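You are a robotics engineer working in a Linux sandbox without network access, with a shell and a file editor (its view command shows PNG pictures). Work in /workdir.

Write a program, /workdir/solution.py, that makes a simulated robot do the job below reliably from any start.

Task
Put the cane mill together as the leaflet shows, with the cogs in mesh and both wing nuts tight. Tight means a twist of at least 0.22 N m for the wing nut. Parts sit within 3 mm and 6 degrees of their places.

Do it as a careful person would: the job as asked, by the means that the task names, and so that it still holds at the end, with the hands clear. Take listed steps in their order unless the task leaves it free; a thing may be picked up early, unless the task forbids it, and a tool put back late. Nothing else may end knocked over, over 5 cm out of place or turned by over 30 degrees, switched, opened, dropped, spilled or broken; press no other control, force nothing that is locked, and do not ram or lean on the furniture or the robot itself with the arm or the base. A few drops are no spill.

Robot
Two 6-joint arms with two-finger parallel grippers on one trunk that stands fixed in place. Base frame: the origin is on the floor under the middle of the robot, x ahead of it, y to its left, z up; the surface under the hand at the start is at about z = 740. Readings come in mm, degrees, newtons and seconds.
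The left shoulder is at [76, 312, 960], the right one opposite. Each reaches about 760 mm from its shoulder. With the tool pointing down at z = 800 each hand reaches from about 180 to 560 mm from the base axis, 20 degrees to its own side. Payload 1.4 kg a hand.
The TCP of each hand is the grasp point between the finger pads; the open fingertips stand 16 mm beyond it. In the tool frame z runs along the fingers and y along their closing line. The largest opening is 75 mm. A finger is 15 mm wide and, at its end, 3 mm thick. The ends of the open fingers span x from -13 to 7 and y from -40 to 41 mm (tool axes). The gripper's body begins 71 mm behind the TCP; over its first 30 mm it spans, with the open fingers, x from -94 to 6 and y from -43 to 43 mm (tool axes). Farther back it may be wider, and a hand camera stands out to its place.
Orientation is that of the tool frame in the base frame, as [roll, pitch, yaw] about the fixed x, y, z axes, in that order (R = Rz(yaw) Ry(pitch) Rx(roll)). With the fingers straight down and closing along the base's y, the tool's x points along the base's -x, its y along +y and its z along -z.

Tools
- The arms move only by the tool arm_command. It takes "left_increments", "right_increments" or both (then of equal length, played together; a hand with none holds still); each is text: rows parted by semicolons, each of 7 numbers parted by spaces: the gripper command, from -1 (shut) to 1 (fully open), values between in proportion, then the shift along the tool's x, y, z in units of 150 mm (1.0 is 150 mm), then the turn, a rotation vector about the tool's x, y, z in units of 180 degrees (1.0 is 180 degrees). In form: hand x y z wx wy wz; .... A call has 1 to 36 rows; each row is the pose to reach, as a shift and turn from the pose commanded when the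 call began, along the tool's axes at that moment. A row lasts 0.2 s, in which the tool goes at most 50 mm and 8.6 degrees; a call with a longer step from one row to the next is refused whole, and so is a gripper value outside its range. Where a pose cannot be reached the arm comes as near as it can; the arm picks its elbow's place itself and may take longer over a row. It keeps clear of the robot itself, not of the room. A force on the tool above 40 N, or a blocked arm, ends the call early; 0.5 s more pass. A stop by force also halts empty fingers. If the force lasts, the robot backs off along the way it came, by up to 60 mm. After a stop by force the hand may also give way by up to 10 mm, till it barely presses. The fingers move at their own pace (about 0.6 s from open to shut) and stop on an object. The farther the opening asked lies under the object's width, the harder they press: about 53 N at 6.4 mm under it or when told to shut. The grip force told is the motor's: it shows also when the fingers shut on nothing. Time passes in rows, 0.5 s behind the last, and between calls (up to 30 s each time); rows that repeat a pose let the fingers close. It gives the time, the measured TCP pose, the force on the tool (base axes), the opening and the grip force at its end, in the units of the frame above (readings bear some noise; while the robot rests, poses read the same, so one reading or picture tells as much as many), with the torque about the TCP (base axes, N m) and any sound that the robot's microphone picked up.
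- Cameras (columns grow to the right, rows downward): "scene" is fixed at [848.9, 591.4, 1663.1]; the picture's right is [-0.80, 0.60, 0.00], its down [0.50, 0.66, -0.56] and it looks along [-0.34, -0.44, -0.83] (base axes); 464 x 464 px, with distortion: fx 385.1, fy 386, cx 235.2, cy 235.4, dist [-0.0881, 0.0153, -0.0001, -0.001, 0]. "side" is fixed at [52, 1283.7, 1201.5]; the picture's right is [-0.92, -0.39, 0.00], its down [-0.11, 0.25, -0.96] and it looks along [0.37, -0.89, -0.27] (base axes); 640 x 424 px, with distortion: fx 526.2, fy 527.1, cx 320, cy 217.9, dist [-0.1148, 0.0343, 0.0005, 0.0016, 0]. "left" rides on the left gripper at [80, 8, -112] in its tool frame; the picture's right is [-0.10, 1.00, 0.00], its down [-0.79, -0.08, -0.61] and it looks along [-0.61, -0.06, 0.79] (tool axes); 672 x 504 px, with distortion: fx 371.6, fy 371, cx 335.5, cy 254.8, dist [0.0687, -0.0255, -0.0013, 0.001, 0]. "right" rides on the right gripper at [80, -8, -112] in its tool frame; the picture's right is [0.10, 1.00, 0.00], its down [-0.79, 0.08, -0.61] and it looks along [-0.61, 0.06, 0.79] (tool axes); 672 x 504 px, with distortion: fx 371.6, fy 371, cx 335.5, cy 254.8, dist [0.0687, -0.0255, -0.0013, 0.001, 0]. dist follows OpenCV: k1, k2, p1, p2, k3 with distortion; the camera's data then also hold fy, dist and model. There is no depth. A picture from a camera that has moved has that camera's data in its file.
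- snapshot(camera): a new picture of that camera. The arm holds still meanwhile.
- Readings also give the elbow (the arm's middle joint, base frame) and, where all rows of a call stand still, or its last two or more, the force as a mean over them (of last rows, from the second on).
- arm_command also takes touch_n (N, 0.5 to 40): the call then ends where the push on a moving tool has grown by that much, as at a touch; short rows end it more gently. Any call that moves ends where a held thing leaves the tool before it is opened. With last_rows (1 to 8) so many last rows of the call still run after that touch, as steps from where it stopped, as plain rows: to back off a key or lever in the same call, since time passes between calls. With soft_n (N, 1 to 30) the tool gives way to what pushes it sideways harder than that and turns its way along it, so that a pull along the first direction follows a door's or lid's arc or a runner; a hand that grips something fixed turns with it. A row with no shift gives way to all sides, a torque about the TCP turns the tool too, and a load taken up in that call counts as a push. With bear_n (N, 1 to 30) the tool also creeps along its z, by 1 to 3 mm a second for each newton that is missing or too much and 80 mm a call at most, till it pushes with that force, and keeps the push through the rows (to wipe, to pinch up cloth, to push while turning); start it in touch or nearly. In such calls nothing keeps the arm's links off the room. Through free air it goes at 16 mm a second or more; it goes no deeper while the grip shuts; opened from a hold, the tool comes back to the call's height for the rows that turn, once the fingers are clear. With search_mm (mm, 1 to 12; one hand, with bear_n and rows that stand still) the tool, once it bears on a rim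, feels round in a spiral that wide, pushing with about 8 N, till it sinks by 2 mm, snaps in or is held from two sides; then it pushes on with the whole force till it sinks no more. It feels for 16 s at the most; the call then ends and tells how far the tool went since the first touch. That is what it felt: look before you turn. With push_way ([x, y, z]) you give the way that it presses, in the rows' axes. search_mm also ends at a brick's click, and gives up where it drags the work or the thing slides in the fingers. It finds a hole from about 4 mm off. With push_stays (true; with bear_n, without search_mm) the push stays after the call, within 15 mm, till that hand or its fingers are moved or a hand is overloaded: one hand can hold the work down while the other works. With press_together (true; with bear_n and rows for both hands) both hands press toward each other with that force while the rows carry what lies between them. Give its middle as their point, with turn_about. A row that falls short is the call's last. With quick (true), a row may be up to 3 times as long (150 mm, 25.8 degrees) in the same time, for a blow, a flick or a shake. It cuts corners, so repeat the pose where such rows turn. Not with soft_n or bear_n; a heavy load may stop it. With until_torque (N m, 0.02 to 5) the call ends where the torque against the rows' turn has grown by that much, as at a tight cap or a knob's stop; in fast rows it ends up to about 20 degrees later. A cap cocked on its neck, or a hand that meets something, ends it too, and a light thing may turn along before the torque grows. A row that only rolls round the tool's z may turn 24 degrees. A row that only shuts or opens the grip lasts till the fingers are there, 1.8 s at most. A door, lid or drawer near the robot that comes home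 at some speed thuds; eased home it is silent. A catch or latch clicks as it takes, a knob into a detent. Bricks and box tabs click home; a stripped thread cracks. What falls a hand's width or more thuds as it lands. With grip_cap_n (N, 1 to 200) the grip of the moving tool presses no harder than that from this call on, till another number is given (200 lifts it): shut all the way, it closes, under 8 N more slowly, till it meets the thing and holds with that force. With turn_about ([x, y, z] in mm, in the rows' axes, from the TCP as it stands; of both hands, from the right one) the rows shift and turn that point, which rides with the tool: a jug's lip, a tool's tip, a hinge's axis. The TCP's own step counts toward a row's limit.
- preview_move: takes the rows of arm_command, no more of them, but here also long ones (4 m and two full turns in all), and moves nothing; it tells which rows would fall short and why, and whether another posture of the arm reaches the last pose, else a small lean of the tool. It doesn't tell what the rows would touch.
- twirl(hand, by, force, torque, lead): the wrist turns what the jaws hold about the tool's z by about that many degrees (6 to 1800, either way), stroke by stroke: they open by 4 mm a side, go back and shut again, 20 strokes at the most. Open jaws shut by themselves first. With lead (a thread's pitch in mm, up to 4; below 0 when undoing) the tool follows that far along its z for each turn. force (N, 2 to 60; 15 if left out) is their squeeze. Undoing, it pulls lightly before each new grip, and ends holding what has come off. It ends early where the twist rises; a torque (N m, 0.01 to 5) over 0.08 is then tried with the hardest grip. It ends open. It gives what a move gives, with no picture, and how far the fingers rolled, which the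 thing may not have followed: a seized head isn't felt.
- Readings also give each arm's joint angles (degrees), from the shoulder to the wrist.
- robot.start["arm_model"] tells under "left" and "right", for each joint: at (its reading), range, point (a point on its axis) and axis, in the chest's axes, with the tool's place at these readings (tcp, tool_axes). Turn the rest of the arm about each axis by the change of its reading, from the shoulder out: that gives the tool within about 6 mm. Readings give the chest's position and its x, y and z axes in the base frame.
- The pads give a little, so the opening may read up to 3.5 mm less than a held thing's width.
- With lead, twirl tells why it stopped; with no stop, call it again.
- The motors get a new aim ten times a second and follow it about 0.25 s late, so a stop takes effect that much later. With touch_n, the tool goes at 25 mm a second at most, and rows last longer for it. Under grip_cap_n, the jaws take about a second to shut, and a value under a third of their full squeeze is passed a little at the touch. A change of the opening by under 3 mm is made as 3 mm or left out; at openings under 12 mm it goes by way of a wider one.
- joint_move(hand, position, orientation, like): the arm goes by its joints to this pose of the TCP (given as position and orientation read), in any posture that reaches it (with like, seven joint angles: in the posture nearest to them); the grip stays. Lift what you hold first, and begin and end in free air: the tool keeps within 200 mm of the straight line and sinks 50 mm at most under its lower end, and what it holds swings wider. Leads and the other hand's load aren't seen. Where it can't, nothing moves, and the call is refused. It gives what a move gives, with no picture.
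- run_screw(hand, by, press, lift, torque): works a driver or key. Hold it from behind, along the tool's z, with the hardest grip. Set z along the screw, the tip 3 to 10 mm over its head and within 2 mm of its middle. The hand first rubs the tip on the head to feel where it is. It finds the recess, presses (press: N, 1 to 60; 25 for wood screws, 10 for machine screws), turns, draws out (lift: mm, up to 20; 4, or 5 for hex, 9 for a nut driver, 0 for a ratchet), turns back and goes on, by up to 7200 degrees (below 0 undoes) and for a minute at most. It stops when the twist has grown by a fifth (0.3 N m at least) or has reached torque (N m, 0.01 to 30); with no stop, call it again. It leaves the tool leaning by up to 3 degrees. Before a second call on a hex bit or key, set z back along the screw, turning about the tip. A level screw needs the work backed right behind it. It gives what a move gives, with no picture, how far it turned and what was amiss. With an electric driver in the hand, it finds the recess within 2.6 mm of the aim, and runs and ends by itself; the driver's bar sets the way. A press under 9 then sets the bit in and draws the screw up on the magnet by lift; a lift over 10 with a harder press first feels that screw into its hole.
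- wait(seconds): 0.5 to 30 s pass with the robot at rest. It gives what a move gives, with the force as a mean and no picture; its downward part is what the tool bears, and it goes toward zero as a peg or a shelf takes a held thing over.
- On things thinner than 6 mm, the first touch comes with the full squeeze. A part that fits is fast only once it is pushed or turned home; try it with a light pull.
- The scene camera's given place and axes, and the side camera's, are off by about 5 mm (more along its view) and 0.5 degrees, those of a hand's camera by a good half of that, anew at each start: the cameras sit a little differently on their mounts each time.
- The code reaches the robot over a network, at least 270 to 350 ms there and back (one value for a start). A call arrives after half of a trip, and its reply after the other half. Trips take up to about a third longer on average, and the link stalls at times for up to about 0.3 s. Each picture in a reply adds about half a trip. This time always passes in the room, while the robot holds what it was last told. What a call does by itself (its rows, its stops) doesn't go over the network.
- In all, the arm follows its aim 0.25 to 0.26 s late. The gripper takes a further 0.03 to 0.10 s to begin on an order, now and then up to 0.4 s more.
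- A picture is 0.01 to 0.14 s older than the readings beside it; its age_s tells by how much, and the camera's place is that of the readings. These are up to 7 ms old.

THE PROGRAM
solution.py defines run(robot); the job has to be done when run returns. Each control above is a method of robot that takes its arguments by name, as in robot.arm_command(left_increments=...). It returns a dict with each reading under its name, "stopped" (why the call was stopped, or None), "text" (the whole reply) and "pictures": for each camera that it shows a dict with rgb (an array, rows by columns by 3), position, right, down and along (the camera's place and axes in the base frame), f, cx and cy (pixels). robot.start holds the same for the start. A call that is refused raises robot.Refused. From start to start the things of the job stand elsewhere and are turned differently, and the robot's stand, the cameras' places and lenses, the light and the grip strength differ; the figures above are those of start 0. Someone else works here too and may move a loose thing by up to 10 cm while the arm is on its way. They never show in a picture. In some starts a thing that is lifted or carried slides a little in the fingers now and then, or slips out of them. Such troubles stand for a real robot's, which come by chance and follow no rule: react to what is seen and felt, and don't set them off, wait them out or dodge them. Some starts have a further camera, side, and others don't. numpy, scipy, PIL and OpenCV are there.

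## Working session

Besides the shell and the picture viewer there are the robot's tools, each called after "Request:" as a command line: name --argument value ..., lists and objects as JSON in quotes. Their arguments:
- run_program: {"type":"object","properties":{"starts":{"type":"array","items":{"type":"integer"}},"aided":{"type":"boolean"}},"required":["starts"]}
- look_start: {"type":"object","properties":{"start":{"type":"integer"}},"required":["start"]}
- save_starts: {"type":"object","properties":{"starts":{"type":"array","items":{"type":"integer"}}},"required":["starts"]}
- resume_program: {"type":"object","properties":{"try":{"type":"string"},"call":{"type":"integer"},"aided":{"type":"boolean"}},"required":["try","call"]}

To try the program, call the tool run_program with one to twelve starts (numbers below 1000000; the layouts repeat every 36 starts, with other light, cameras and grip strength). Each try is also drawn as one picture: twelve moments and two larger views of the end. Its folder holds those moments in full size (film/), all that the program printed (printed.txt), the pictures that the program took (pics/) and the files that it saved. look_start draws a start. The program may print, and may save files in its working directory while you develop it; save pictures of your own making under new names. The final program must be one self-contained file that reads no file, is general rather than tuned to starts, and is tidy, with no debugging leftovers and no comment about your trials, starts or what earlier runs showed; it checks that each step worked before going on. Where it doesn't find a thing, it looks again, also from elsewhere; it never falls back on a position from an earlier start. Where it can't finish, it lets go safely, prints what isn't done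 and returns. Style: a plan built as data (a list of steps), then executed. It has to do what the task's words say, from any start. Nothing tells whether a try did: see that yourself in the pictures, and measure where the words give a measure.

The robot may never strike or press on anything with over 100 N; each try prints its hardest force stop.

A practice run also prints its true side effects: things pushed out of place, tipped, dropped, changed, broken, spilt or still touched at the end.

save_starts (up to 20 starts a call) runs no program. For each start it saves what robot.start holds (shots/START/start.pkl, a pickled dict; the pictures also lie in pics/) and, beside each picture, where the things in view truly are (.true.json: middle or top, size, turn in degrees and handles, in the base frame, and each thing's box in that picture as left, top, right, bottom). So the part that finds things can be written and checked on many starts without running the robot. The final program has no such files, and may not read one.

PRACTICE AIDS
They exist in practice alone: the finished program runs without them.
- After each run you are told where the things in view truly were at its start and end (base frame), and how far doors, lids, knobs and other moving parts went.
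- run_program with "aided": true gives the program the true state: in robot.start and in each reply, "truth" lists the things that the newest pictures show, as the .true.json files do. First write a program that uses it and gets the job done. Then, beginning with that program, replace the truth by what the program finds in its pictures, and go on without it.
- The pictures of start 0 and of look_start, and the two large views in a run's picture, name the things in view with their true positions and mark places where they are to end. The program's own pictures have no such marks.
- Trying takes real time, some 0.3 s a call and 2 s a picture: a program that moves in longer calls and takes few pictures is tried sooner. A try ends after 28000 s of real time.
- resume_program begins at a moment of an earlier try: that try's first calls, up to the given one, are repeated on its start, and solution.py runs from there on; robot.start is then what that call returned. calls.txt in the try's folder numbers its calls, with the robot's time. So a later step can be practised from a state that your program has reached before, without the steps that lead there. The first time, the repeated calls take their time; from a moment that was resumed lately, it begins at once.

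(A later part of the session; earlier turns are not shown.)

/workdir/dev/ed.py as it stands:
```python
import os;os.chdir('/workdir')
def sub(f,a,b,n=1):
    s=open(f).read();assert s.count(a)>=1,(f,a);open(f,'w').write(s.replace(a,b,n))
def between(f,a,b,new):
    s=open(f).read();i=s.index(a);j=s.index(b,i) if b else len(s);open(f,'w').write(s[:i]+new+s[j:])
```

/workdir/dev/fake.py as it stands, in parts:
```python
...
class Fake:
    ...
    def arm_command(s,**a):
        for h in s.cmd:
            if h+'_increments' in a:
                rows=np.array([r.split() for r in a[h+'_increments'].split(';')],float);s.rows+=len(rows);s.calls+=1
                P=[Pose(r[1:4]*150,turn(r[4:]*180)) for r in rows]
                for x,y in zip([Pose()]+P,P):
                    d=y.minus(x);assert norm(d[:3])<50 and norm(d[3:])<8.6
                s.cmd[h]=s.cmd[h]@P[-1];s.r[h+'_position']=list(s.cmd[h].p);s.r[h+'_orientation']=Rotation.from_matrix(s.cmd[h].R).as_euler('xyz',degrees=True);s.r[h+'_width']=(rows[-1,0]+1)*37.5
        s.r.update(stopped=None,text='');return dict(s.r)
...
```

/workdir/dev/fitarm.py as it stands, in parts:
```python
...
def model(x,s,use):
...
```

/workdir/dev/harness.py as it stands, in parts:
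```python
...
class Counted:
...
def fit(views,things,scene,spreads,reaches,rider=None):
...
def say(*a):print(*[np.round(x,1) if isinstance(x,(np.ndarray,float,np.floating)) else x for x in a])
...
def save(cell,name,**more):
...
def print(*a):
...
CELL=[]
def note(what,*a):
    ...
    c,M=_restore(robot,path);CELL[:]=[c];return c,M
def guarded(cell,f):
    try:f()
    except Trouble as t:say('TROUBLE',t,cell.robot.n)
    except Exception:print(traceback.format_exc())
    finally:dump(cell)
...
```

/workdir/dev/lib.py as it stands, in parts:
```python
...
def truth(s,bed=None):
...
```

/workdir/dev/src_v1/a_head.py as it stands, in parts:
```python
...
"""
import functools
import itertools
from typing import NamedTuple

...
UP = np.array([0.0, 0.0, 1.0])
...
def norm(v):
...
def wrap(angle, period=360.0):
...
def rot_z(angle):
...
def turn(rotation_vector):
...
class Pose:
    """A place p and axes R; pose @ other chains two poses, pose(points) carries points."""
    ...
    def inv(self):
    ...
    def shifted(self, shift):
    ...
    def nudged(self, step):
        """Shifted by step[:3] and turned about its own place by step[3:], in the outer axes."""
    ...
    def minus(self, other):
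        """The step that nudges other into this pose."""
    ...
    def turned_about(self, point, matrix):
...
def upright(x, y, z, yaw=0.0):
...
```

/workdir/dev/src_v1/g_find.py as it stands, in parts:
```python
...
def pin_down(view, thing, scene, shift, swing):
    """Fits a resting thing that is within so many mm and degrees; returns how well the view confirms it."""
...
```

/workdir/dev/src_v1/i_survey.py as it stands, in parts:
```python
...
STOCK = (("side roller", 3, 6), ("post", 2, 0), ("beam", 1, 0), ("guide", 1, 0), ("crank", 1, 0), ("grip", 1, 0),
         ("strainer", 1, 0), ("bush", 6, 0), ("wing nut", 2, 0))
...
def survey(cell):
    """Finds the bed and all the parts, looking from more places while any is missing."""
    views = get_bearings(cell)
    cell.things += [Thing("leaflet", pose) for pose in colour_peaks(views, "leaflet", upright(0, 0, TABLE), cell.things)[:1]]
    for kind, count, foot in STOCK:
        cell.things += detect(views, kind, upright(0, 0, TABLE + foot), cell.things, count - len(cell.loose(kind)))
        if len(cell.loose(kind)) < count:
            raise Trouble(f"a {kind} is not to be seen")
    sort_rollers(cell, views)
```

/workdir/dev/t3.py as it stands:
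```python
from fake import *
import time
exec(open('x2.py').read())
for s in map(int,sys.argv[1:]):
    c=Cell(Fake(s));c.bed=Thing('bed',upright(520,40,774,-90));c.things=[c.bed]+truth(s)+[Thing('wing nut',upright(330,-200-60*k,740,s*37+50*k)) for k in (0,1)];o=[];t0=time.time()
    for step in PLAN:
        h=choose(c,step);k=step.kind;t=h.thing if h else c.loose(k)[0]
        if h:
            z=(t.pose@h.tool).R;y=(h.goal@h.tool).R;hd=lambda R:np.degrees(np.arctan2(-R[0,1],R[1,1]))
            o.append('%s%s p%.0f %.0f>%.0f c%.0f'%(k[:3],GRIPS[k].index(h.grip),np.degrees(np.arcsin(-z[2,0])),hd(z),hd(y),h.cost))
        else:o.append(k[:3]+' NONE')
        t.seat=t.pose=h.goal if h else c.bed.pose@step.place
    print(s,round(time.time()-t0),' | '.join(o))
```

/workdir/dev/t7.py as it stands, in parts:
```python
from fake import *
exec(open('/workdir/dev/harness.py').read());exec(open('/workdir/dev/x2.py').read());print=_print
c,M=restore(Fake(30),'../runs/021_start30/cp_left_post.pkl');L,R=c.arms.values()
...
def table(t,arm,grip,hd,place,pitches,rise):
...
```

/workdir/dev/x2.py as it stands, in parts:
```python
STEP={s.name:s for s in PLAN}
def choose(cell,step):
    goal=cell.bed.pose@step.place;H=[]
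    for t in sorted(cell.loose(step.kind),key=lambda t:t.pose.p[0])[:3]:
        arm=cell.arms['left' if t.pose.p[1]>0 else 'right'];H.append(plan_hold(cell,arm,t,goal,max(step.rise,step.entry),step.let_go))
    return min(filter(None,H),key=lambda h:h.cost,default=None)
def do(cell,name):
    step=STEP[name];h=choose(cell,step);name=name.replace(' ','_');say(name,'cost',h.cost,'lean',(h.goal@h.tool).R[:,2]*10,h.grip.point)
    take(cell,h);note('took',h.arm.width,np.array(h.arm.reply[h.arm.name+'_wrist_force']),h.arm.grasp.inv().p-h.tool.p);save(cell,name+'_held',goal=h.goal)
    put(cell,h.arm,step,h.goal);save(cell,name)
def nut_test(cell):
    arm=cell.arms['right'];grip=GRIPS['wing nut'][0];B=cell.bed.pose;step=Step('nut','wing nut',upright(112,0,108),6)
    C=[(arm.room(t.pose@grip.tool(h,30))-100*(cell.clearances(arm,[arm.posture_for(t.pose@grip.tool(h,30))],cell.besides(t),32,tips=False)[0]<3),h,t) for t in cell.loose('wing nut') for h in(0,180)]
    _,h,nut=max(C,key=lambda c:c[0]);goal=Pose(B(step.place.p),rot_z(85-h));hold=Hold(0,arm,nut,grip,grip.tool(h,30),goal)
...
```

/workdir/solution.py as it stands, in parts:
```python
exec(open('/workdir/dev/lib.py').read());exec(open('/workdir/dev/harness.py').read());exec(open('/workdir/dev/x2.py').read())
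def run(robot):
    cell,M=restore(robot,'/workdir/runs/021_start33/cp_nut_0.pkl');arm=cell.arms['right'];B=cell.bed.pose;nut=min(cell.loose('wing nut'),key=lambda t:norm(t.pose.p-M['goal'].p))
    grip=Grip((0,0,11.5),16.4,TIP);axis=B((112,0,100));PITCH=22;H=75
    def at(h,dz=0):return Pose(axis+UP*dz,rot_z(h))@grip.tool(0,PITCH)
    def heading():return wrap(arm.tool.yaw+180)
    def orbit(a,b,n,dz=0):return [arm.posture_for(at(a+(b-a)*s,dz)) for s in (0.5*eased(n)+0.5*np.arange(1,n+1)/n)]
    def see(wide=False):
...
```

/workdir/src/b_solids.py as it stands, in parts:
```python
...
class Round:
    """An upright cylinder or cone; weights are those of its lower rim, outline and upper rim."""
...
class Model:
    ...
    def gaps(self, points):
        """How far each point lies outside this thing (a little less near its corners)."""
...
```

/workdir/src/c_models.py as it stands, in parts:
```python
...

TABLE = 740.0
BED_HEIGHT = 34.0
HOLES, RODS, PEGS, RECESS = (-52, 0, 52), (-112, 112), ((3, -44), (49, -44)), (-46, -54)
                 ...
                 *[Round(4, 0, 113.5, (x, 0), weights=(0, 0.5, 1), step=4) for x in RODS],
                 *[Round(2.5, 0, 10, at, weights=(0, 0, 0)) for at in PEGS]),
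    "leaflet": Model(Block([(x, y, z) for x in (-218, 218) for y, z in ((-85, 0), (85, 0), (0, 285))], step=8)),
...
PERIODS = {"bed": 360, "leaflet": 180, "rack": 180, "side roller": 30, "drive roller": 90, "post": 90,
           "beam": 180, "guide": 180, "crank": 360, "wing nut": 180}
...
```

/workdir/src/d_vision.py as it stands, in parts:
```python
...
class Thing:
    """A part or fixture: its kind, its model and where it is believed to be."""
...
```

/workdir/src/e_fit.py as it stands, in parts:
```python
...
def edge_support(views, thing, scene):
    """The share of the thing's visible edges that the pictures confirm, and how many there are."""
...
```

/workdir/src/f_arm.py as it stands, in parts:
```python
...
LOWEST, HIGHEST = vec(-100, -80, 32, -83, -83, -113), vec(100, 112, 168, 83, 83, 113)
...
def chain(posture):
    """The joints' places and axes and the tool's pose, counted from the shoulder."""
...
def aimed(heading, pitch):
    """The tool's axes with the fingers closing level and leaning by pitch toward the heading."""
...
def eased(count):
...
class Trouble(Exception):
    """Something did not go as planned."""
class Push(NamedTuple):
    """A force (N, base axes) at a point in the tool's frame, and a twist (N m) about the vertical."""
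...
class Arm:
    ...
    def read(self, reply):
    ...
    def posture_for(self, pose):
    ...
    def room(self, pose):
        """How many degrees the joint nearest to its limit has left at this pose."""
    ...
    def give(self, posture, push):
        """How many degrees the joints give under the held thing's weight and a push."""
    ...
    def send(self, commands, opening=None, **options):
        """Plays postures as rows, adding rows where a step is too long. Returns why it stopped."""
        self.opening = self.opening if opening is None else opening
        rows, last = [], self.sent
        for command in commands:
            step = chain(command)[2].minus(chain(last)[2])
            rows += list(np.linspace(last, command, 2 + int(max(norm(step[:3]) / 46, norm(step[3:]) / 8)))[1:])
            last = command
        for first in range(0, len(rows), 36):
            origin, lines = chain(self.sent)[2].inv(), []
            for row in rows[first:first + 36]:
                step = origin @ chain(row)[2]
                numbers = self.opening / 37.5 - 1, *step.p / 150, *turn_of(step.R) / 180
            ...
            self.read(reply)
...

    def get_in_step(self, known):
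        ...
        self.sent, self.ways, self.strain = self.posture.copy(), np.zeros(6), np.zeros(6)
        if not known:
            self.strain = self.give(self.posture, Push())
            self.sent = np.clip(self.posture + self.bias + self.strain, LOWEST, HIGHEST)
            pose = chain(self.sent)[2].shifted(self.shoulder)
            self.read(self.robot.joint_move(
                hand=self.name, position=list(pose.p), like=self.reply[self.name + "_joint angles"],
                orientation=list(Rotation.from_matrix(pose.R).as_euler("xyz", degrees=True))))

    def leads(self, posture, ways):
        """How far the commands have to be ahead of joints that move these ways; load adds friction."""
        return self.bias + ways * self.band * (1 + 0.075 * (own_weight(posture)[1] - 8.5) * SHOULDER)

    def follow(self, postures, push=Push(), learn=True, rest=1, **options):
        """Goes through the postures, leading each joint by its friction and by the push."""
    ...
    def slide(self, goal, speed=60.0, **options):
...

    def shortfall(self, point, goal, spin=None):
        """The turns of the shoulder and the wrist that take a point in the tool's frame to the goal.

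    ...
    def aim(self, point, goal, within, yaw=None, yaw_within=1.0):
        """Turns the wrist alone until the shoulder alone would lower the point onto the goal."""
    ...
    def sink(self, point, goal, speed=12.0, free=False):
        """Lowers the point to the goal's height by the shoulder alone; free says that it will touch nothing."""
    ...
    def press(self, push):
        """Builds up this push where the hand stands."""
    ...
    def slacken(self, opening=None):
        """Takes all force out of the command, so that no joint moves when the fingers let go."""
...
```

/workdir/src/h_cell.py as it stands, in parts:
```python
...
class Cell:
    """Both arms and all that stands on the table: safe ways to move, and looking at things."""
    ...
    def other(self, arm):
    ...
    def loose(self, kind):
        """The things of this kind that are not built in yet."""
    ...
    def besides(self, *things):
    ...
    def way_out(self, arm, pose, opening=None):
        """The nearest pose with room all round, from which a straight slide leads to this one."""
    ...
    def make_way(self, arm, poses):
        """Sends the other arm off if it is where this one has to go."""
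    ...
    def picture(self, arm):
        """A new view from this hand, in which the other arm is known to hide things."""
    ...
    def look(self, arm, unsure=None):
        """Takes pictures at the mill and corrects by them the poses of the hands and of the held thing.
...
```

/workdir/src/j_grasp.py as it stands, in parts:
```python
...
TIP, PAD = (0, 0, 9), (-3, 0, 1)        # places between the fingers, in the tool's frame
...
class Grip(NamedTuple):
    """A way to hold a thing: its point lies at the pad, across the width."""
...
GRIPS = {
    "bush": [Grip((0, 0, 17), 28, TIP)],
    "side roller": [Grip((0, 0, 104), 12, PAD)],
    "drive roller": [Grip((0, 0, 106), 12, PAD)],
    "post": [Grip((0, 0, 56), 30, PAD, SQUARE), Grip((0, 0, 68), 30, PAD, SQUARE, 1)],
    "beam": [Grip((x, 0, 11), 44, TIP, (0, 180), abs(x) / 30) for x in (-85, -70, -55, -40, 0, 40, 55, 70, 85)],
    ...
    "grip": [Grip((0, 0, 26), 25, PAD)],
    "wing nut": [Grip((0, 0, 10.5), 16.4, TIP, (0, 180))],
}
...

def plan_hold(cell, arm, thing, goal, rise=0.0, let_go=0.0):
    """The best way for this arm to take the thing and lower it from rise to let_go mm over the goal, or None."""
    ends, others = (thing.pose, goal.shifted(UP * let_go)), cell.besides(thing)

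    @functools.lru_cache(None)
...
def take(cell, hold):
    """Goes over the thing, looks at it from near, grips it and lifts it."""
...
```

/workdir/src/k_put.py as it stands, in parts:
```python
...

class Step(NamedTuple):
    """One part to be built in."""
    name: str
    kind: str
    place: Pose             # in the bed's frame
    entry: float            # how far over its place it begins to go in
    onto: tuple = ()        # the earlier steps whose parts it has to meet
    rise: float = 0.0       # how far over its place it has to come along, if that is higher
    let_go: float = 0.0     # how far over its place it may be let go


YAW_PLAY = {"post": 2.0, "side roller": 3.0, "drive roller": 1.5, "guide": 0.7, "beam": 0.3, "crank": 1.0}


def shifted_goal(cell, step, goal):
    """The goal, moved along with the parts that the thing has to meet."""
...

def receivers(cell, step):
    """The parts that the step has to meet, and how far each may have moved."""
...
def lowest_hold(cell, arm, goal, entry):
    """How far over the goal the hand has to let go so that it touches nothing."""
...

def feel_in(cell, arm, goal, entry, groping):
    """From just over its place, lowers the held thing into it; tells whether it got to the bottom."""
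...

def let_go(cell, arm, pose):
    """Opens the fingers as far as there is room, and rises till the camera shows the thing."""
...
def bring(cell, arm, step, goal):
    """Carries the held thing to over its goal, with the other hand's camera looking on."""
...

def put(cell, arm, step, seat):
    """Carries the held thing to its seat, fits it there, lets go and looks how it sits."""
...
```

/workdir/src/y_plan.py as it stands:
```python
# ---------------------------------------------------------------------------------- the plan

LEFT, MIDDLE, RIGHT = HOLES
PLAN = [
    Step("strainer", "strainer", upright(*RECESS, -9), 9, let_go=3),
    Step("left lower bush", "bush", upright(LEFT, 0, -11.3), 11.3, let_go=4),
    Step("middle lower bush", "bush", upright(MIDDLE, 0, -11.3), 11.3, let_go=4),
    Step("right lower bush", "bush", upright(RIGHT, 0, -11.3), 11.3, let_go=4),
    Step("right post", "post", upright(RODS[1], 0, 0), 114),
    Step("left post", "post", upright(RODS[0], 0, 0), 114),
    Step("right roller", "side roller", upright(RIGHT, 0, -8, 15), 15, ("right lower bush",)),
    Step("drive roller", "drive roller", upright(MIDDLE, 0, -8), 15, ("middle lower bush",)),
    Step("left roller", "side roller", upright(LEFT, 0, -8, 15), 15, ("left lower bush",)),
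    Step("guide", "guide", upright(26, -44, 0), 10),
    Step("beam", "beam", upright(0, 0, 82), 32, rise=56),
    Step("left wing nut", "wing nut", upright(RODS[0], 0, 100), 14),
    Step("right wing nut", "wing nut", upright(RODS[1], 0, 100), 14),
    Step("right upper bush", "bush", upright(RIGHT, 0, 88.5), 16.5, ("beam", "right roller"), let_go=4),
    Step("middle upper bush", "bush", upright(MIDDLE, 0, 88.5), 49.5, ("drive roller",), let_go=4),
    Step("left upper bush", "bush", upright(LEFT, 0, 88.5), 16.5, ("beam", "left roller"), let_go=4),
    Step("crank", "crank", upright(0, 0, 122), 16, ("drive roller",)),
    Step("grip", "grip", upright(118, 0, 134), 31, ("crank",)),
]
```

View /workdir/dev/m0.png

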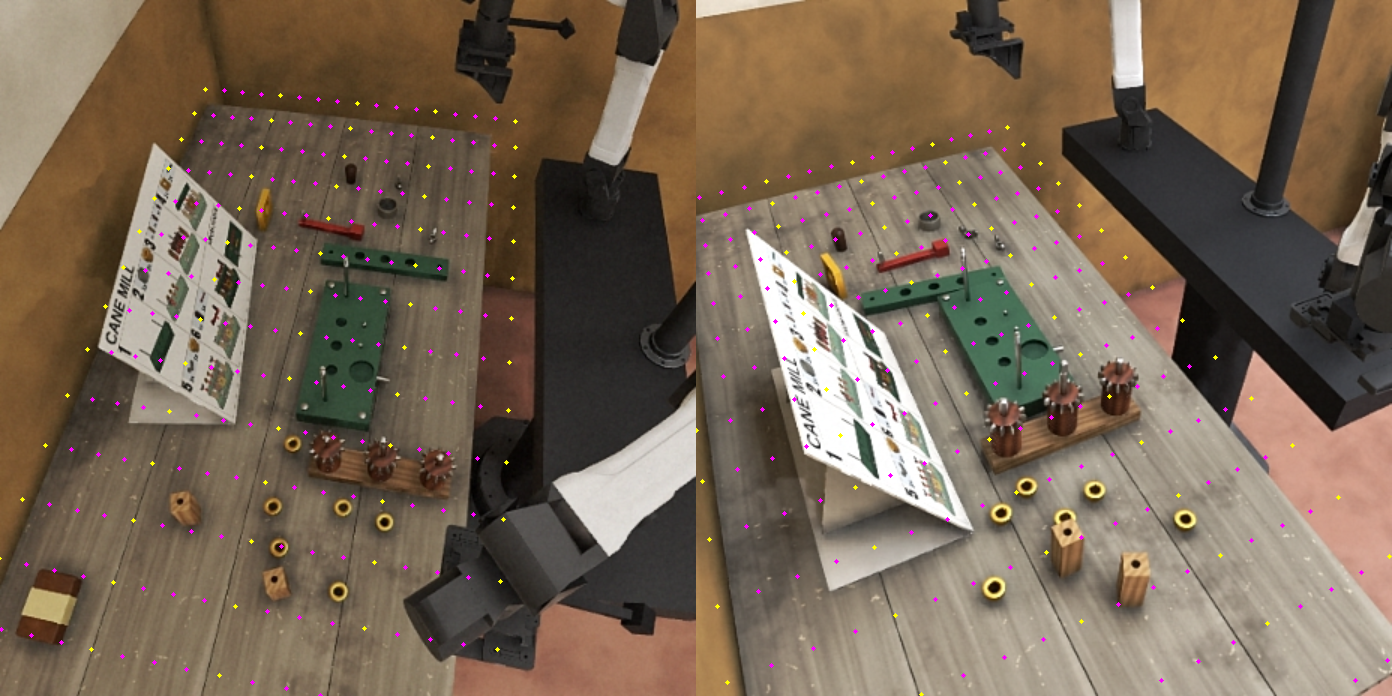

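```bash
cd /workdir/dev; python - <<'E'
from ed import *
# arm: quick rows, refused joint_move, orbit
sub('src/f_arm.py',"""        rows, last = [], self.sent
        for command in commands:
            step = chain(command)[2].minus(chain(last)[2])
            rows += list(np.linspace(last, command, 2 + int(max(norm(step[:3]) / 46, norm(step[3:]) / 8)))[1:])""",
"""        rows, last = [], self.sent
        for command in commands:
            step = chain(command)[2].minus(chain(last)[2]) / (3 if options.get("quick") else 1)
            rows += list(np.linspace(last, command, 2 + int(max(norm(step[:3]) / 46, norm(step[3:]) / 8)))[1:])""")
between('src/f_arm.py',"        if not known:\n","    def leads",'''        if not known:
            self.strain = self.give(self.posture, Push())
            self.sent = np.clip(self.posture + self.bias + self.strain, LOWEST + 1.5, HIGHEST - 1.5)
            pose = chain(self.sent)[2].shifted(self.shoulder)
            with contextlib.suppress(self.robot.Refused):
                self.read(self.robot.joint_move(
                    hand=self.name, position=list(pose.p), like=self.reply[self.name + "_joint angles"],
                    orientation=list(Rotation.from_matrix(pose.R).as_euler("xyz", degrees=True))))

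''')
sub('src/a_head.py',"import functools","import contextlib\nimport functools")
sub('src/f_arm.py',"    def shortfall(",'''    def arc(self, start, pivot, angle, pace):
        """The postures in which the hand goes round an upright axis at about so many degrees a second."""
        count = 2 + int(abs(angle) / (0.2 * pace))
        shares = (eased(count) + np.arange(1, count + 1) / count) / 2
        return [self.posture_for(start.turned_about(pivot, rot_z(share * angle))) for share in shares]

    def shortfall(''')
sub('src/c_models.py',"""*[Round(2.5, 0, 10, at, weights=(0, 0, 0)) for at in PEGS]),""","""*[Round(2.5, 0, 10, at, weights=(0, 0, 0)) for at in PEGS],
                 box((-51, -41), (-104, -82), (-20, -6), weight=0)),""")
# planner with explicit start
sub('src/j_grasp.py','''def plan_hold(cell, arm, thing, goal, rise=0.0, let_go=0.0):
    """The best way for this arm to take the thing and lower it from rise to let_go mm over the goal, or None."""
    ends, others = (thing.pose, goal.shifted(UP * let_go)), cell.besides(thing)
''','''def plan_hold(cell, arm, thing, start, goal, rise=20.0, let_go=0.0):
    """The best way for this arm to take the thing at start and lower it from rise to let_go mm over the goal."""
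    ends, others = (start, goal.shifted(UP * let_go)), cell.besides(thing)
''')
sub('src/j_grasp.py','Grip((0, 0, 10.5), 16.4, TIP, (0, 180))','Grip((0, 0, 10), 16.4, TIP, (0, 180))')
between('src/k_put.py','class Step(','YAW_PLAY','''class Step(NamedTuple):
    """One piece of work on one part."""
    name: str
    work: Callable
    kind: str
    place: Pose             # in the bed's frame
    entry: float = 0.0      # how far over its place the part begins to go in
    onto: tuple = ()        # the earlier steps whose parts it meets, from the first to the last
    rise: float = 0.0       # how far over its place it has to come along, if that is higher
    let_go: float = 0.0     # how far over its place it may be let go
    twist: float = 0.0      # how far it is turned to the right before it is let go
    hands: tuple = ("left", "right")


''')
sub('src/a_head.py',"import NamedTuple","import Callable, NamedTuple")
between('src/k_put.py','def shifted_goal','def receivers','''def shifted_goal(cell, step, goal, which=0):
    """The goal, moved along with one of the parts that the thing has to meet."""
    if not step.onto:
        return goal
    part, mouth = cell.built[step.onto[which]], goal.p + UP * step.entry
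    move = part.pose @ part.seat.inv()
    return goal.nudged(np.r_[(move(mouth) - mouth)[:2], 0, 0, 0, move.yaw * (step.kind == "crank")])


''')
between('src/k_put.py','def feel_in','def let_go','''def feel_in(cell, arm, step, seat, groping):
    """From just over its place, lowers the held thing into it; tells whether it got to the bottom."""
    mouth, goal, entry = shifted_goal(cell, step, seat), shifted_goal(cell, step, seat, -1), step.entry
    foot, floor = arm.grasp.p, lowest_hold(cell, arm, goal, entry)
    yaw_within, under = YAW_PLAY.get(step.kind), arm.grasp(arm.grasp.inv().p * (0.6, 0, 0) * (step.kind == "beam"))

    def height():
        return arm.tool(foot)[2] - goal.p[2]

    miss = arm.aim(foot, mouth.p + UP * entry, 0.7, *([(mouth @ arm.grasp.inv()).yaw, yaw_within] if yaw_within else []))
    note("aimed", miss, floor, mouth)
    arm.sink(foot, mouth.p + UP * (entry - 3))
    note("sunk", mouth)
    arm.press(Push(-5 * UP, under))
    note("pressed", mouth)
    if groping and height() > entry - 4.5:
        arm.send([arm.sent] * 2, bear_n=4, search_mm=5, push_way=list(-arm.tool.R[2]))
        note("searched", mouth)
    for force in (3, 6):
        if floor + 2 < height() < entry - 4.5:
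            arm.slide(goal.shifted(UP * (floor - 2)) @ arm.grasp.inv(), 45, push=Push(-force * UP, under), learn=False)
            note("home", goal)
    return height() < min(floor + 4, entry - 4.5)


''')
between('src/k_put.py','def put(',None,'''def check_seat(cell, arm, thing, goal, entry):
    """Looks where the thing has come to rest; tells whether that is the goal."""
    views, found = cell.look(arm), []
    for rise in (0, 4, 8, entry):
        thing.pose = goal.shifted(UP * rise)
        fit(views, [thing], cell.things, {thing: loose(1, 1, 2, 1, 1, 3 * (thing.kind in PERIODS))}, (4, 3, 2, 1.5, 1, 1))
        found.append((edge_support(views, thing, cell.things)[0] + 0.08 * (rise == 0), thing.pose))
    support, thing.pose = max(found, key=lambda pair: pair[0])
    miss = thing.pose.minus(goal)
    note("left", miss, tuple(pair[0] for pair in found))
    return support > 0.25 and norm(miss[:3]) < 3.5 and norm(miss[3:]) < 7


def put(cell, arm, step, seat):
    """Carries the held thing to its seat, fits it there, lets go and looks how it sits."""
    thing = arm.held

    def over(height):
        return shifted_goal(cell, step, seat).shifted(UP * height) @ arm.grasp.inv()

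    bring(cell, arm, step, seat)
    if step.rise or norm((arm.tool.p - over(0).p)[:2]) > 10:
        arm.slide(over(max(step.rise, step.entry) + 12), 30, rest=2, learn=False)
    for count in range(6):
        arm.slide(over(step.entry + 10), 30, rest=2, learn=False)
        cell.look(arm, receivers(cell, step))
        note("looked", shifted_goal(cell, step, seat), *[thing.pose.minus(thing.seat) for thing in receivers(cell, step)])
        if feel_in(cell, arm, step, seat, count >= 2):
            break
        arm.slide(over(step.entry + 20), 40, learn=False)
    else:
        raise Trouble(f"the {thing.kind} does not go into its place")
    goal = shifted_goal(cell, step, seat, -1)
    if step.twist:
        arm.follow(arm.arc(arm.tool, goal.p, -step.twist, 35), Push(-4 * UP, arm.grasp.p), learn=False)
        goal = seat = Pose(goal.p, rot_z((arm.tool @ arm.grasp).yaw))
        note("twisted", goal)
    let_go(cell, arm, goal)
    if not check_seat(cell, arm, thing, goal, step.entry):
        raise Trouble(f"the {thing.kind} does not sit in its place")
    thing.seat, cell.built[step.name] = seat, thing


''')
open('src/l_relay.py','w').write('''# ------------------------------------------------------------- setting a part down on the way

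def resting_places(cell, thing, stance):
    """Poses in this stance, turned in various ways, on free table near the middle."""
    others, skin = cell.besides(thing), thing.model.skin(9)
    spots = sorted(itertools.product(range(330, 640, 20), range(-440, 441, 40)),
                   key=lambda spot: norm(np.subtract(spot, cell.bed.pose((0, -155, 0))[:2]) * (1.5, 1)))
    period = PERIODS.get(thing.kind, 30) if stance.tilt < 1 else 360
    for yaw in range(0, period, 30):
        turned = upright(0, 0, TABLE, cell.bed.pose.yaw + yaw) @ stance
        for spot in spots:
            pose = turned.shifted((*(spot - turned(thing.model.middle)[:2]), 0))
            points = pose(skin)
            if points[:, 0].min() > NEAR_EDGE + 25 and all(
                    other.model.gaps(other.pose.inv()(points)).min() > 28 for other in others):
                yield pose
                break


def plan_carry(cell, step, things):
    """The next carry that takes one of the things to the step's place, or nearer to that by a stop on the table."""
    def best(thing, start, goals):
        holds = [plan_hold(cell, cell.arms[hand], thing, start, *goal) for hands, *goal in goals for hand in hands]
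        return min(filter(None, holds), key=lambda hold: hold.cost, default=None)

    goals = [(step.hands, cell.bed.pose @ step.place, max(step.rise, step.entry), step.let_go)]
    direct = min(filter(None, [best(thing, thing.pose, goals) for thing in things]), key=lambda hold: hold.cost, default=None)
    if direct:
        return direct, True
    for thing in things:
        stops = [(best(thing, pose, goals), pose) for pose in resting_places(cell, thing, Pose())]
        for _, pose in sorted((stop for stop in stops if stop[0]), key=lambda stop: stop[0].cost):
            hold = best(thing, thing.pose, [(cell.arms, pose)])
            if hold:
                return hold, False
    raise Trouble(f"no hand can carry the {step.kind} to its place")


def set_down(cell, arm, goal):
    """Carries the held thing to the goal on the table and lets go of it there."""
    thing, tool = arm.held, goal @ arm.grasp.inv()
    cell.make_way(arm, [tool])
    cell.go(arm, cell.way_out(arm, tool.shifted(UP * 40)))
    arm.slide(tool.shifted(UP * 14), 50, learn=False)
    arm.slide(tool.shifted(UP * -2), 15, push=Push(-1.5 * UP), learn=False)
    note("down", goal)
    let_go(cell, arm, goal)
    note("rests", pin_down(cell.picture(arm), thing, cell.besides(thing), 8, 8), thing.pose.minus(goal))


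def fit_part(cell, step):
    """Takes a part of the step's kind and builds it in."""
    for _ in range(4):
        hold, direct = plan_carry(cell, step, sorted(cell.loose(step.kind), key=lambda thing: thing.pose.p[0])[:3])
        note("plan", direct, hold.arm.name, hold.cost, (hold.goal @ hold.tool).R[:, 2] * 10, hold.grip.point)
        take(cell, hold)
        note("took", hold.arm.width, np.array(hold.arm.reply[hold.arm.name + "_wrist_force"]), hold.arm.grasp.inv().p - hold.tool.p)
        checkpoint(step.name + "_held", goal=hold.goal)
        if direct:
            return put(cell, hold.arm, step, hold.goal)
        set_down(cell, hold.arm, hold.goal)
    raise Trouble(f"the {step.kind} cannot be brought to its place")


''')
sub('src/c_models.py',"TABLE = 740.0","TABLE, NEAR_EDGE = 740.0, 280.0")
open('src/m_nut.py','w').write('''# ---------------------------------------------------------------------- tightening a wing nut
# The hand cannot stand upright over a rod. It leans and goes round the rod, a quarter turn at a
# time, holding the nut by its hub and by the ends of its wings in turn.

NUT_GAPE, NUT_SQUEEZE = 58.0, 22.0


def watch_nut(cell, arm, nut, axis):
    """Finds the nut's height and how it is turned; returns how well the picture confirms that."""
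    views, found = cell.look(arm), []
    start = upright(*axis[:2], nut.pose.p[2], nut.pose.yaw)
    for lag in (0, 15, 30, -15, 50, 70, 90, -40, -65):
        nut.pose = start @ upright(0, 0, 0, lag)
        fit(views, [nut], cell.things, {nut: loose(0.6, 0.6, 1, 0, 0, 8)}, (6, 4, 3, 2, 1.5, 1))
        found.append((edge_support(views, nut, cell.things)[0] - 0.0005 * abs(lag), nut.pose))
        if found[-1][0] > 0.55:
            break
    support, nut.pose = max(found, key=lambda pair: pair[0])
    return support


def tighten(cell, step):
    """Runs a wing nut down its rod until it is tight."""
    arm, nut, axis = cell.arms[step.hands[0]], cell.built[step.onto[0]], cell.bed.pose(step.place.p)
    last = np.degrees(np.arctan2(*(axis - arm.shoulder)[1::-1])) - 50

    def hand(heading, pitch, rise=0.0):
        grip = Grip((0, 0, max(nut.pose.p[2] - axis[2] + 8.5, 9.5) + rise), 0, TIP)
        return upright(*axis, heading) @ grip.tool(0, pitch)

    def first():
        return last + 22 + (nut.pose.yaw - last - 22) % 90

    def heading():
        return wrap(arm.tool.yaw + 180)

    pitch = next((pitch for pitch in range(15, 40, 3)
                  if min(arm.room(hand(last + turned, pitch, 5)) for turned in (0, 112)) > 8), 40)
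    cell.other(arm).watching = False
    cell.make_way(arm, [hand(last + turned, pitch) for turned in (0, 55, 110)])
    cell.go(arm, hand(first(), pitch, 40), opening=NUT_GAPE, rest=2)
    watch_nut(cell, arm, nut, axis)
    arm.slide(hand(first(), pitch), 30, rest=2, learn=False)
    for count in range(40):
        expected = nut.pose.yaw
        support = watch_nut(cell, arm, nut, axis)
        start, near = first(), nut.pose.p[2] < axis[2] + 1.2
        if abs(start - heading()) > 6:
            arm.follow(arm.arc(hand(heading(), pitch), axis, start - heading(), 60), learn=False)
        start = heading()
        postures = arm.arc(hand(start, pitch), axis, last - start, 20 if near else 55)
        stopped = arm.follow([arm.posture] * 4 + postures, learn=False, opening=0, grip_cap_n=NUT_SQUEEZE,
                             until_torque=0.3, quick=not near)
        note("stroke", count, support, wrap(nut.pose.yaw - expected), nut.pose.p - axis, start, heading(), arm.width,
             (arm.sent - arm.posture - arm.bias)[3:], np.array(arm.reply[arm.name + "_moment"]) * 100, arm.tool(TIP) - axis, stopped and stopped[:100])
        nut.pose = nut.pose.turned_about(axis, rot_z(heading() - start)).shifted(UP * (heading() - start) / 240)
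        if stopped and near:
            checkpoint(step.name + "_seated")
            for twist in (0.2, 0.35, 0.5):
                arm.press(Push(twist=-twist))
                note("twist", twist, heading(), arm.width, (arm.sent - arm.posture - arm.bias)[3:], np.array(arm.reply[arm.name + "_moment"]) * 100)
            arm.slacken(NUT_GAPE)
            expected = nut.pose.yaw
            note("after", watch_nut(cell, arm, nut, axis), wrap(nut.pose.yaw - expected), nut.pose.p - axis)
            break
        arm.follow([arm.posture] + arm.arc(hand(heading(), pitch), axis, first() - heading(), 70),
                   learn=False, opening=NUT_GAPE, quick=True, rest=2)
    else:
        raise Trouble("the wing nut does not get tight")
    arm.slide(arm.tool.shifted(UP * 35), 50, learn=False, grip_cap_n=200)
    nut.seat, cell.built[step.name] = nut.pose, nut


''')
open('src/y_plan.py','w').write('''# ---------------------------------------------------------------------------------- the plan

LEFT, MIDDLE, RIGHT = HOLES
PLAN = [
    Step("strainer", fit_part, "strainer", upright(*RECESS, -9), 9, let_go=3),
    Step("left lower bush", fit_part, "bush", upright(LEFT, 0, -11.3), 11.3, let_go=4),
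    Step("middle lower bush", fit_part, "bush", upright(MIDDLE, 0, -11.3), 11.3, let_go=4),
    Step("right lower bush", fit_part, "bush", upright(RIGHT, 0, -11.3), 11.3, let_go=4),
    Step("right post", fit_part, "post", upright(RODS[1], 0, 0), 114),
    Step("left post", fit_part, "post", upright(RODS[0], 0, 0), 114),
    Step("right roller", fit_part, "side roller", upright(RIGHT, 0, -8, 15), 15, ("right lower bush",)),
    Step("drive roller", fit_part, "drive roller", upright(MIDDLE, 0, -8), 15, ("middle lower bush",)),
    Step("left roller", fit_part, "side roller", upright(LEFT, 0, -8, 15), 15, ("left lower bush",)),
    Step("guide", fit_part, "guide", upright(26, -44, 0), 10),
    Step("beam", fit_part, "beam", upright(0, 0, 82), 32, rise=56),
    Step("right wing nut", fit_part, "wing nut", upright(RODS[1], 0, 109, 160), 5, twist=90, hands=("right",)),
    Step("right wing nut tight", tighten, "wing nut", upright(RODS[1], 0, 100), onto=("right wing nut",), hands=("right",)),
    Step("left wing nut", fit_part, "wing nut", upright(RODS[0], 0, 109, 115), 5, twist=90, hands=("left",)),
    Step("left wing nut tight", tighten, "wing nut", upright(RODS[0], 0, 100), onto=("left wing nut",), hands=("left",)),
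    Step("right upper bush", fit_part, "bush", upright(RIGHT, 0, 88.5), 16.5, ("right roller", "beam"), let_go=4),
    Step("middle upper bush", fit_part, "bush", upright(MIDDLE, 0, 88.5), 49.5, ("drive roller", "beam"), let_go=4),
    Step("left upper bush", fit_part, "bush", upright(LEFT, 0, 88.5), 16.5, ("left roller", "beam"), let_go=4),
    Step("crank", fit_part, "crank", upright(0, 0, 122), 16, ("drive roller",)),
    Step("grip", fit_part, "grip", upright(118, 0, 134), 31, ("crank",)),
]


''')
sub('dev/harness.py',"def guarded(","def checkpoint(name,**more):save(CELL[0],name.replace(' ','_'),**more)\ndef guarded(")
open('dev/x2.py','w').write('''STEP={s.name:s for s in PLAN}
def steps(cell,first=None,last=None):
    N=[s.name for s in PLAN]
    for step in PLAN[N.index(first) if first else 0:N.index(last)+1 if last else None]:
        if step.name in cell.built:continue
        say(step.name)
        for k in range(3):
            try:step.work(cell,step);break
            except Trouble as t:
                say('TROUBLE',t,cell.robot.n)
                if k==2 or any(a.held for a in cell.arms.values()):raise
        checkpoint(step.name)
''')
open('dev/t3.py','w').write('''from fake import *
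import time
exec(open('x2.py').read())
for s in map(int,sys.argv[1:]):
    c=Cell(Fake(s));c.bed=Thing('bed',upright(520,40,774,-90));c.things=[c.bed]+truth(s)+[Thing('wing nut',upright(330,-250-60*k,740,s*37+50*k)) for k in (0,1)];o=[];t0=time.time()
    for step in PLAN:
        if step.work is tighten:continue
        k=step.kind
        for _ in range(3):
            t1=time.time()
            try:h,direct=plan_carry(c,step,sorted(c.loose(k),key=lambda t:t.pose.p[0])[:3])
            except Trouble:
                o.append(k[:3]+' NONE');t=c.loose(k)[0];t.seat=t.pose=c.bed.pose@step.place;break
            t=h.thing;z=(t.pose@h.tool).R;y=(h.goal@h.tool).R;hd=lambda R:np.degrees(np.arctan2(-R[0,1],R[1,1]))
            o.append('%s%s%s p%.0f %.0f>%.0f c%.0f %s'%(k[:3],GRIPS[k].index(h.grip),h.arm.name[0],np.degrees(np.arcsin(-z[2,0])),hd(z),hd(y),h.cost,'' if direct else 'STOP%s %.0fs'%(h.goal.p.round(),time.time()-t1)))
            t.pose=h.goal
            if direct:t.seat=h.goal;break
    print(s,round(time.time()-t0),' | '.join(o))
''')
E
python t3.py 30 20 0
```

```text
30 38 str0r p25 -12>40 c5  | bus0l p15 25>-20 c4  | bus0l p20 3>-30 c5  | bus0l p30 8>-20 c7  | pos0l p50 65>-0 c12  | pos0l p25 -0>-0 c5  | sid0l p40 -20>-35 c6  | dri0l p25 -30>-30 c5  | sid0l p20 -10>-25 c4  | gui0r p50 10>-0 c14  | bea8r p40 -7>90 c15  | win0r p25 30>70 c10  | win0r p-0 80>150 c8 STOP[370.  40. 740.] 1s | win0l p20 -30>25 c8  | bus0l p30 1>-30 c7  | bus0l p30 12>-30 c6  | bus0l p40 8>-20 c7  | cra1r p45 91>-0 c17  | gri0r p40 -7>30 c6 
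20 28 str0r p25 -8>40 c5  | bus0l p15 27>-20 c4  | bus0l p20 21>-30 c4  | bus0l p25 -2>-20 c7  | pos0l p50 -11>-0 c11  | pos0l p55 4>-0 c10  | sid0l p40 6>-35 c6  | dri0l p25 -34>-30 c5  | sid0l p25 -4>-15 c5  | gui0r p55 31>-0 c18  | bea8r p40 12>90 c15  | win0r p25 20>70 c10  | win0r p-0 70>150 c8 STOP[370.  40. 740.] 1s | win0l p20 -30>25 c8  | bus0l p30 4>-30 c7  | bus0l p40 -4>-30 c7  | bus0l p50 9>-20 c10  | cra1r p40 99>-0 c23  | gri0r p30 -20>30 c4 
0 34 str0r p30 -6>40 c5  | bus0l p15 16>-20 c4  | bus0l p20 4>-30 c5  | bus0l p25 17>-20 c6  | pos0l p50 -1>-0 c10  | pos0l p25 28>-0 c5  | sid0l p40 -24>-35 c6  | dri0l p25 -34>-30 c5  | sid0l p20 -14>-25 c4  | gui0r p45 25>-0 c14  | bea4l p40 -3>-90 c15  | win0r p25 -0>70 c10  | win0r p-0 50>150 c7 STOP[370.  40. 740.] 1s | win0l p20 -30>25 c8  | bus0l p30 -2>-30 c7  | bus0l p30 -5>-30 c6  | bus0l p50 8>-20 c10  | cra1r p-0 102>-60 c9 STOP[ 440. -171.  740.] 3s | cra1l p40 -60>-0 c9  | gri0r p30 -18>30 c5 
```

```bash
cd /workdir/dev; python - <<'E'
from ed import *
sub('src/i_survey.py','''        if len(cell.loose(kind)) < count:
            raise Trouble(f"a {kind} is not to be seen")
''','')
open('solution.py','w').write('''exec(open('/workdir/dev/lib.py').read());exec(open('/workdir/dev/harness.py').read());exec(open('/workdir/dev/x2.py').read())
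def run(robot):
    cell=Cell(Counted(robot))
    def f():
        survey(cell);say('survey',cell.robot.n,cell.bed.pose.p,len(cell.things),[k for k,n,_ in STOCK if len(cell.loose(k))<n-(k=='side roller')]);checkpoint('survey');steps(cell)
    guarded(cell,f)
''')
open('dev/t6.py','w').write('''from fake import *
os.chdir('/tmp')
exec(open('/workdir/dev/harness.py').read());exec(open('/workdir/dev/x2.py').read());print=_print
c=Cell(Counted(Fake(4)));c.bed=Thing('bed',upright(520,40,774,-90));c.things=[c.bed]+truth(4)+[Thing('wing nut',upright(330,-300-60*k,740,50*k)) for k in (0,1)];L,R=c.arms.values()
for a in (L,R):c.go(a,Pose((370,400*a.side,970),aimed(0,5)))
import lib;lib.pin_down=lambda *a:1;lib.fit=lambda *a:0;lib.find_slide=lambda *a:0;lib.note=note;lib.checkpoint=checkpoint;lib.edge_support=lambda *a:(.7,99)
_g=Arm.grip
def grip(s,o,**k):_g(s,W[0] if o==0 else o)
Arm.grip=grip;W=[0];_t=take
def take(c,h):W[0]=h.grip.width;_t(c,h)
lib.take=take
for i in map(int,sys.argv[1:]):
    try:steps(c,PLAN[i].name,PLAN[i].name)
    except Trouble as t:print(t)
''')
E
time python t6.py 0 1 2 3 4 5 6 7 8 9 10 11 13 14 15 16 17 18 19 2>&1 | grep -v "^    " | tail -40;  python t6.py 11 12 2>&1 | head -22 | cut -c1-200
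```

```text
strainer
left lower bush
middle lower bush
right lower bush
right post
left post
right roller
drive roller
left roller
guide
beam
right wing nut
left wing nut
left wing nut tight
Traceback (most recent call last):
  File "/workdir/dev/t6.py", line 13, in <module>
  File "<string>", line 8, in steps
  File "/workdir/src/m_nut.py", line 52, in tighten
  File "/workdir/src/f_arm.py", line 182, in follow
  File "<string>", line 6, in send
  File "/workdir/src/f_arm.py", line 143, in send
  File "<string>", line 26, in g
  File "/workdir/dev/fake.py", line 14, in arm_command
AssertionError
right wing nut
    2 0 plan True right 9.3 [ 1.4  4.  -9.1] 0.0 0.0 10.0
    12 0 took 16.4 [-0.2  0.8  0.1] [2.3 0.  1. ]
    16 0 staged [ 0.5  0.4 25.1] [-0.4  0.2  0.3] F [-0.2  0.8  0.1]
    19 0 looked [-1.1  0.7 24.6] [ 1.2  0.2 -0.4] F [-0.2  0.8  0.1]
    20 0 aimed 0.6 0.0 [-1.   2.  28.7] [ 1.9  0.1 -0.5] F [-0.2  0.8  0.1]
    21 0 sunk [ 0.3 -1.2 -1.6] [-1.3 -1.4 -0.6] F [-0.2  0.8  0.1]
    22 0 pressed [  7.3 -12.6 -22.7] [-4.8 -3.6 -0.7] F [-0.2  0.8  0.1]
    23 0 twisted [ -8.1 -17.6 -41.1] [-6.4  2.9 -0. ] F [-0.2  0.8  0.1]
    27 0 left [0. 0. 0. 0. 0. 0.] 0.8 0.7 0.7 0.7
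right wing nut tight
Traceback (most recent call last):
  File "/workdir/dev/t6.py", line 13, in <module>
    try:steps(c,PLAN[i].name,PLAN[i].name)
        ~~~~~^^^^^^^^^^^^^^^^^^^^^^^^^^^^^
  File "<string>", line 8, in steps
  File "/workdir/src/m_nut.py", line 52, in tighten
    stopped = arm.follow([arm.posture] * 4 + postures, learn=False, opening=0, grip_cap_n=NUT_SQUEEZE,
  File "/workdir/src/f_arm.py", line 182, in follow
    stopped = self.send(commands + commands[-1:] * rest, **options)
  File "<string>", line 6, in send
real	0m44.753s
user	0m44.547s
sys	0m0.176s
```

```bash
cd /workdir/dev; sed -i "s/d=y.minus(x);assert/d=y.minus(x)\/(3 if a.get('quick') else 1);assert/" fake.py; python t6.py 11 12 2>&1 | sed -n '12,16p;$p' | cut -c1-200
```

```text
    34 0 stroke 0 0.7 0.0 [0. 0. 9.] 68.3 -23.8 0.0 [-0.1 -0.2 -0.2] [0. 3. 0.] [-0.1  1.  15.5] None
    37 0 stroke 1 0.7 0.0 [0.  0.  8.6] 66.7 -23.8 0.0 [-0.1 -0.2 -0.2] [0. 3. 0.] [-0.1  1.  15.1] None
    40 0 stroke 2 0.7 0.0 [0.  0.  8.2] 66.2 -23.8 0.0 [-0.1 -0.2 -0.2] [0. 3. 0.] [-0.1  1.  14.8] None
    43 0 stroke 3 0.7 0.0 [0.  0.  7.9] 66.2 -23.8 0.0 [-0.1 -0.2 -0.2] [0. 3. 0.] [-0.1  1.  14.4] None
    46 0 stroke 4 0.7 0.0 [0.  0.  7.5] 66.2 -23.8 0.0 [-0.1 -0.2 -0.2] [0. 3. 0.] [-0.1  1.  14. ] None
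AssertionError
```

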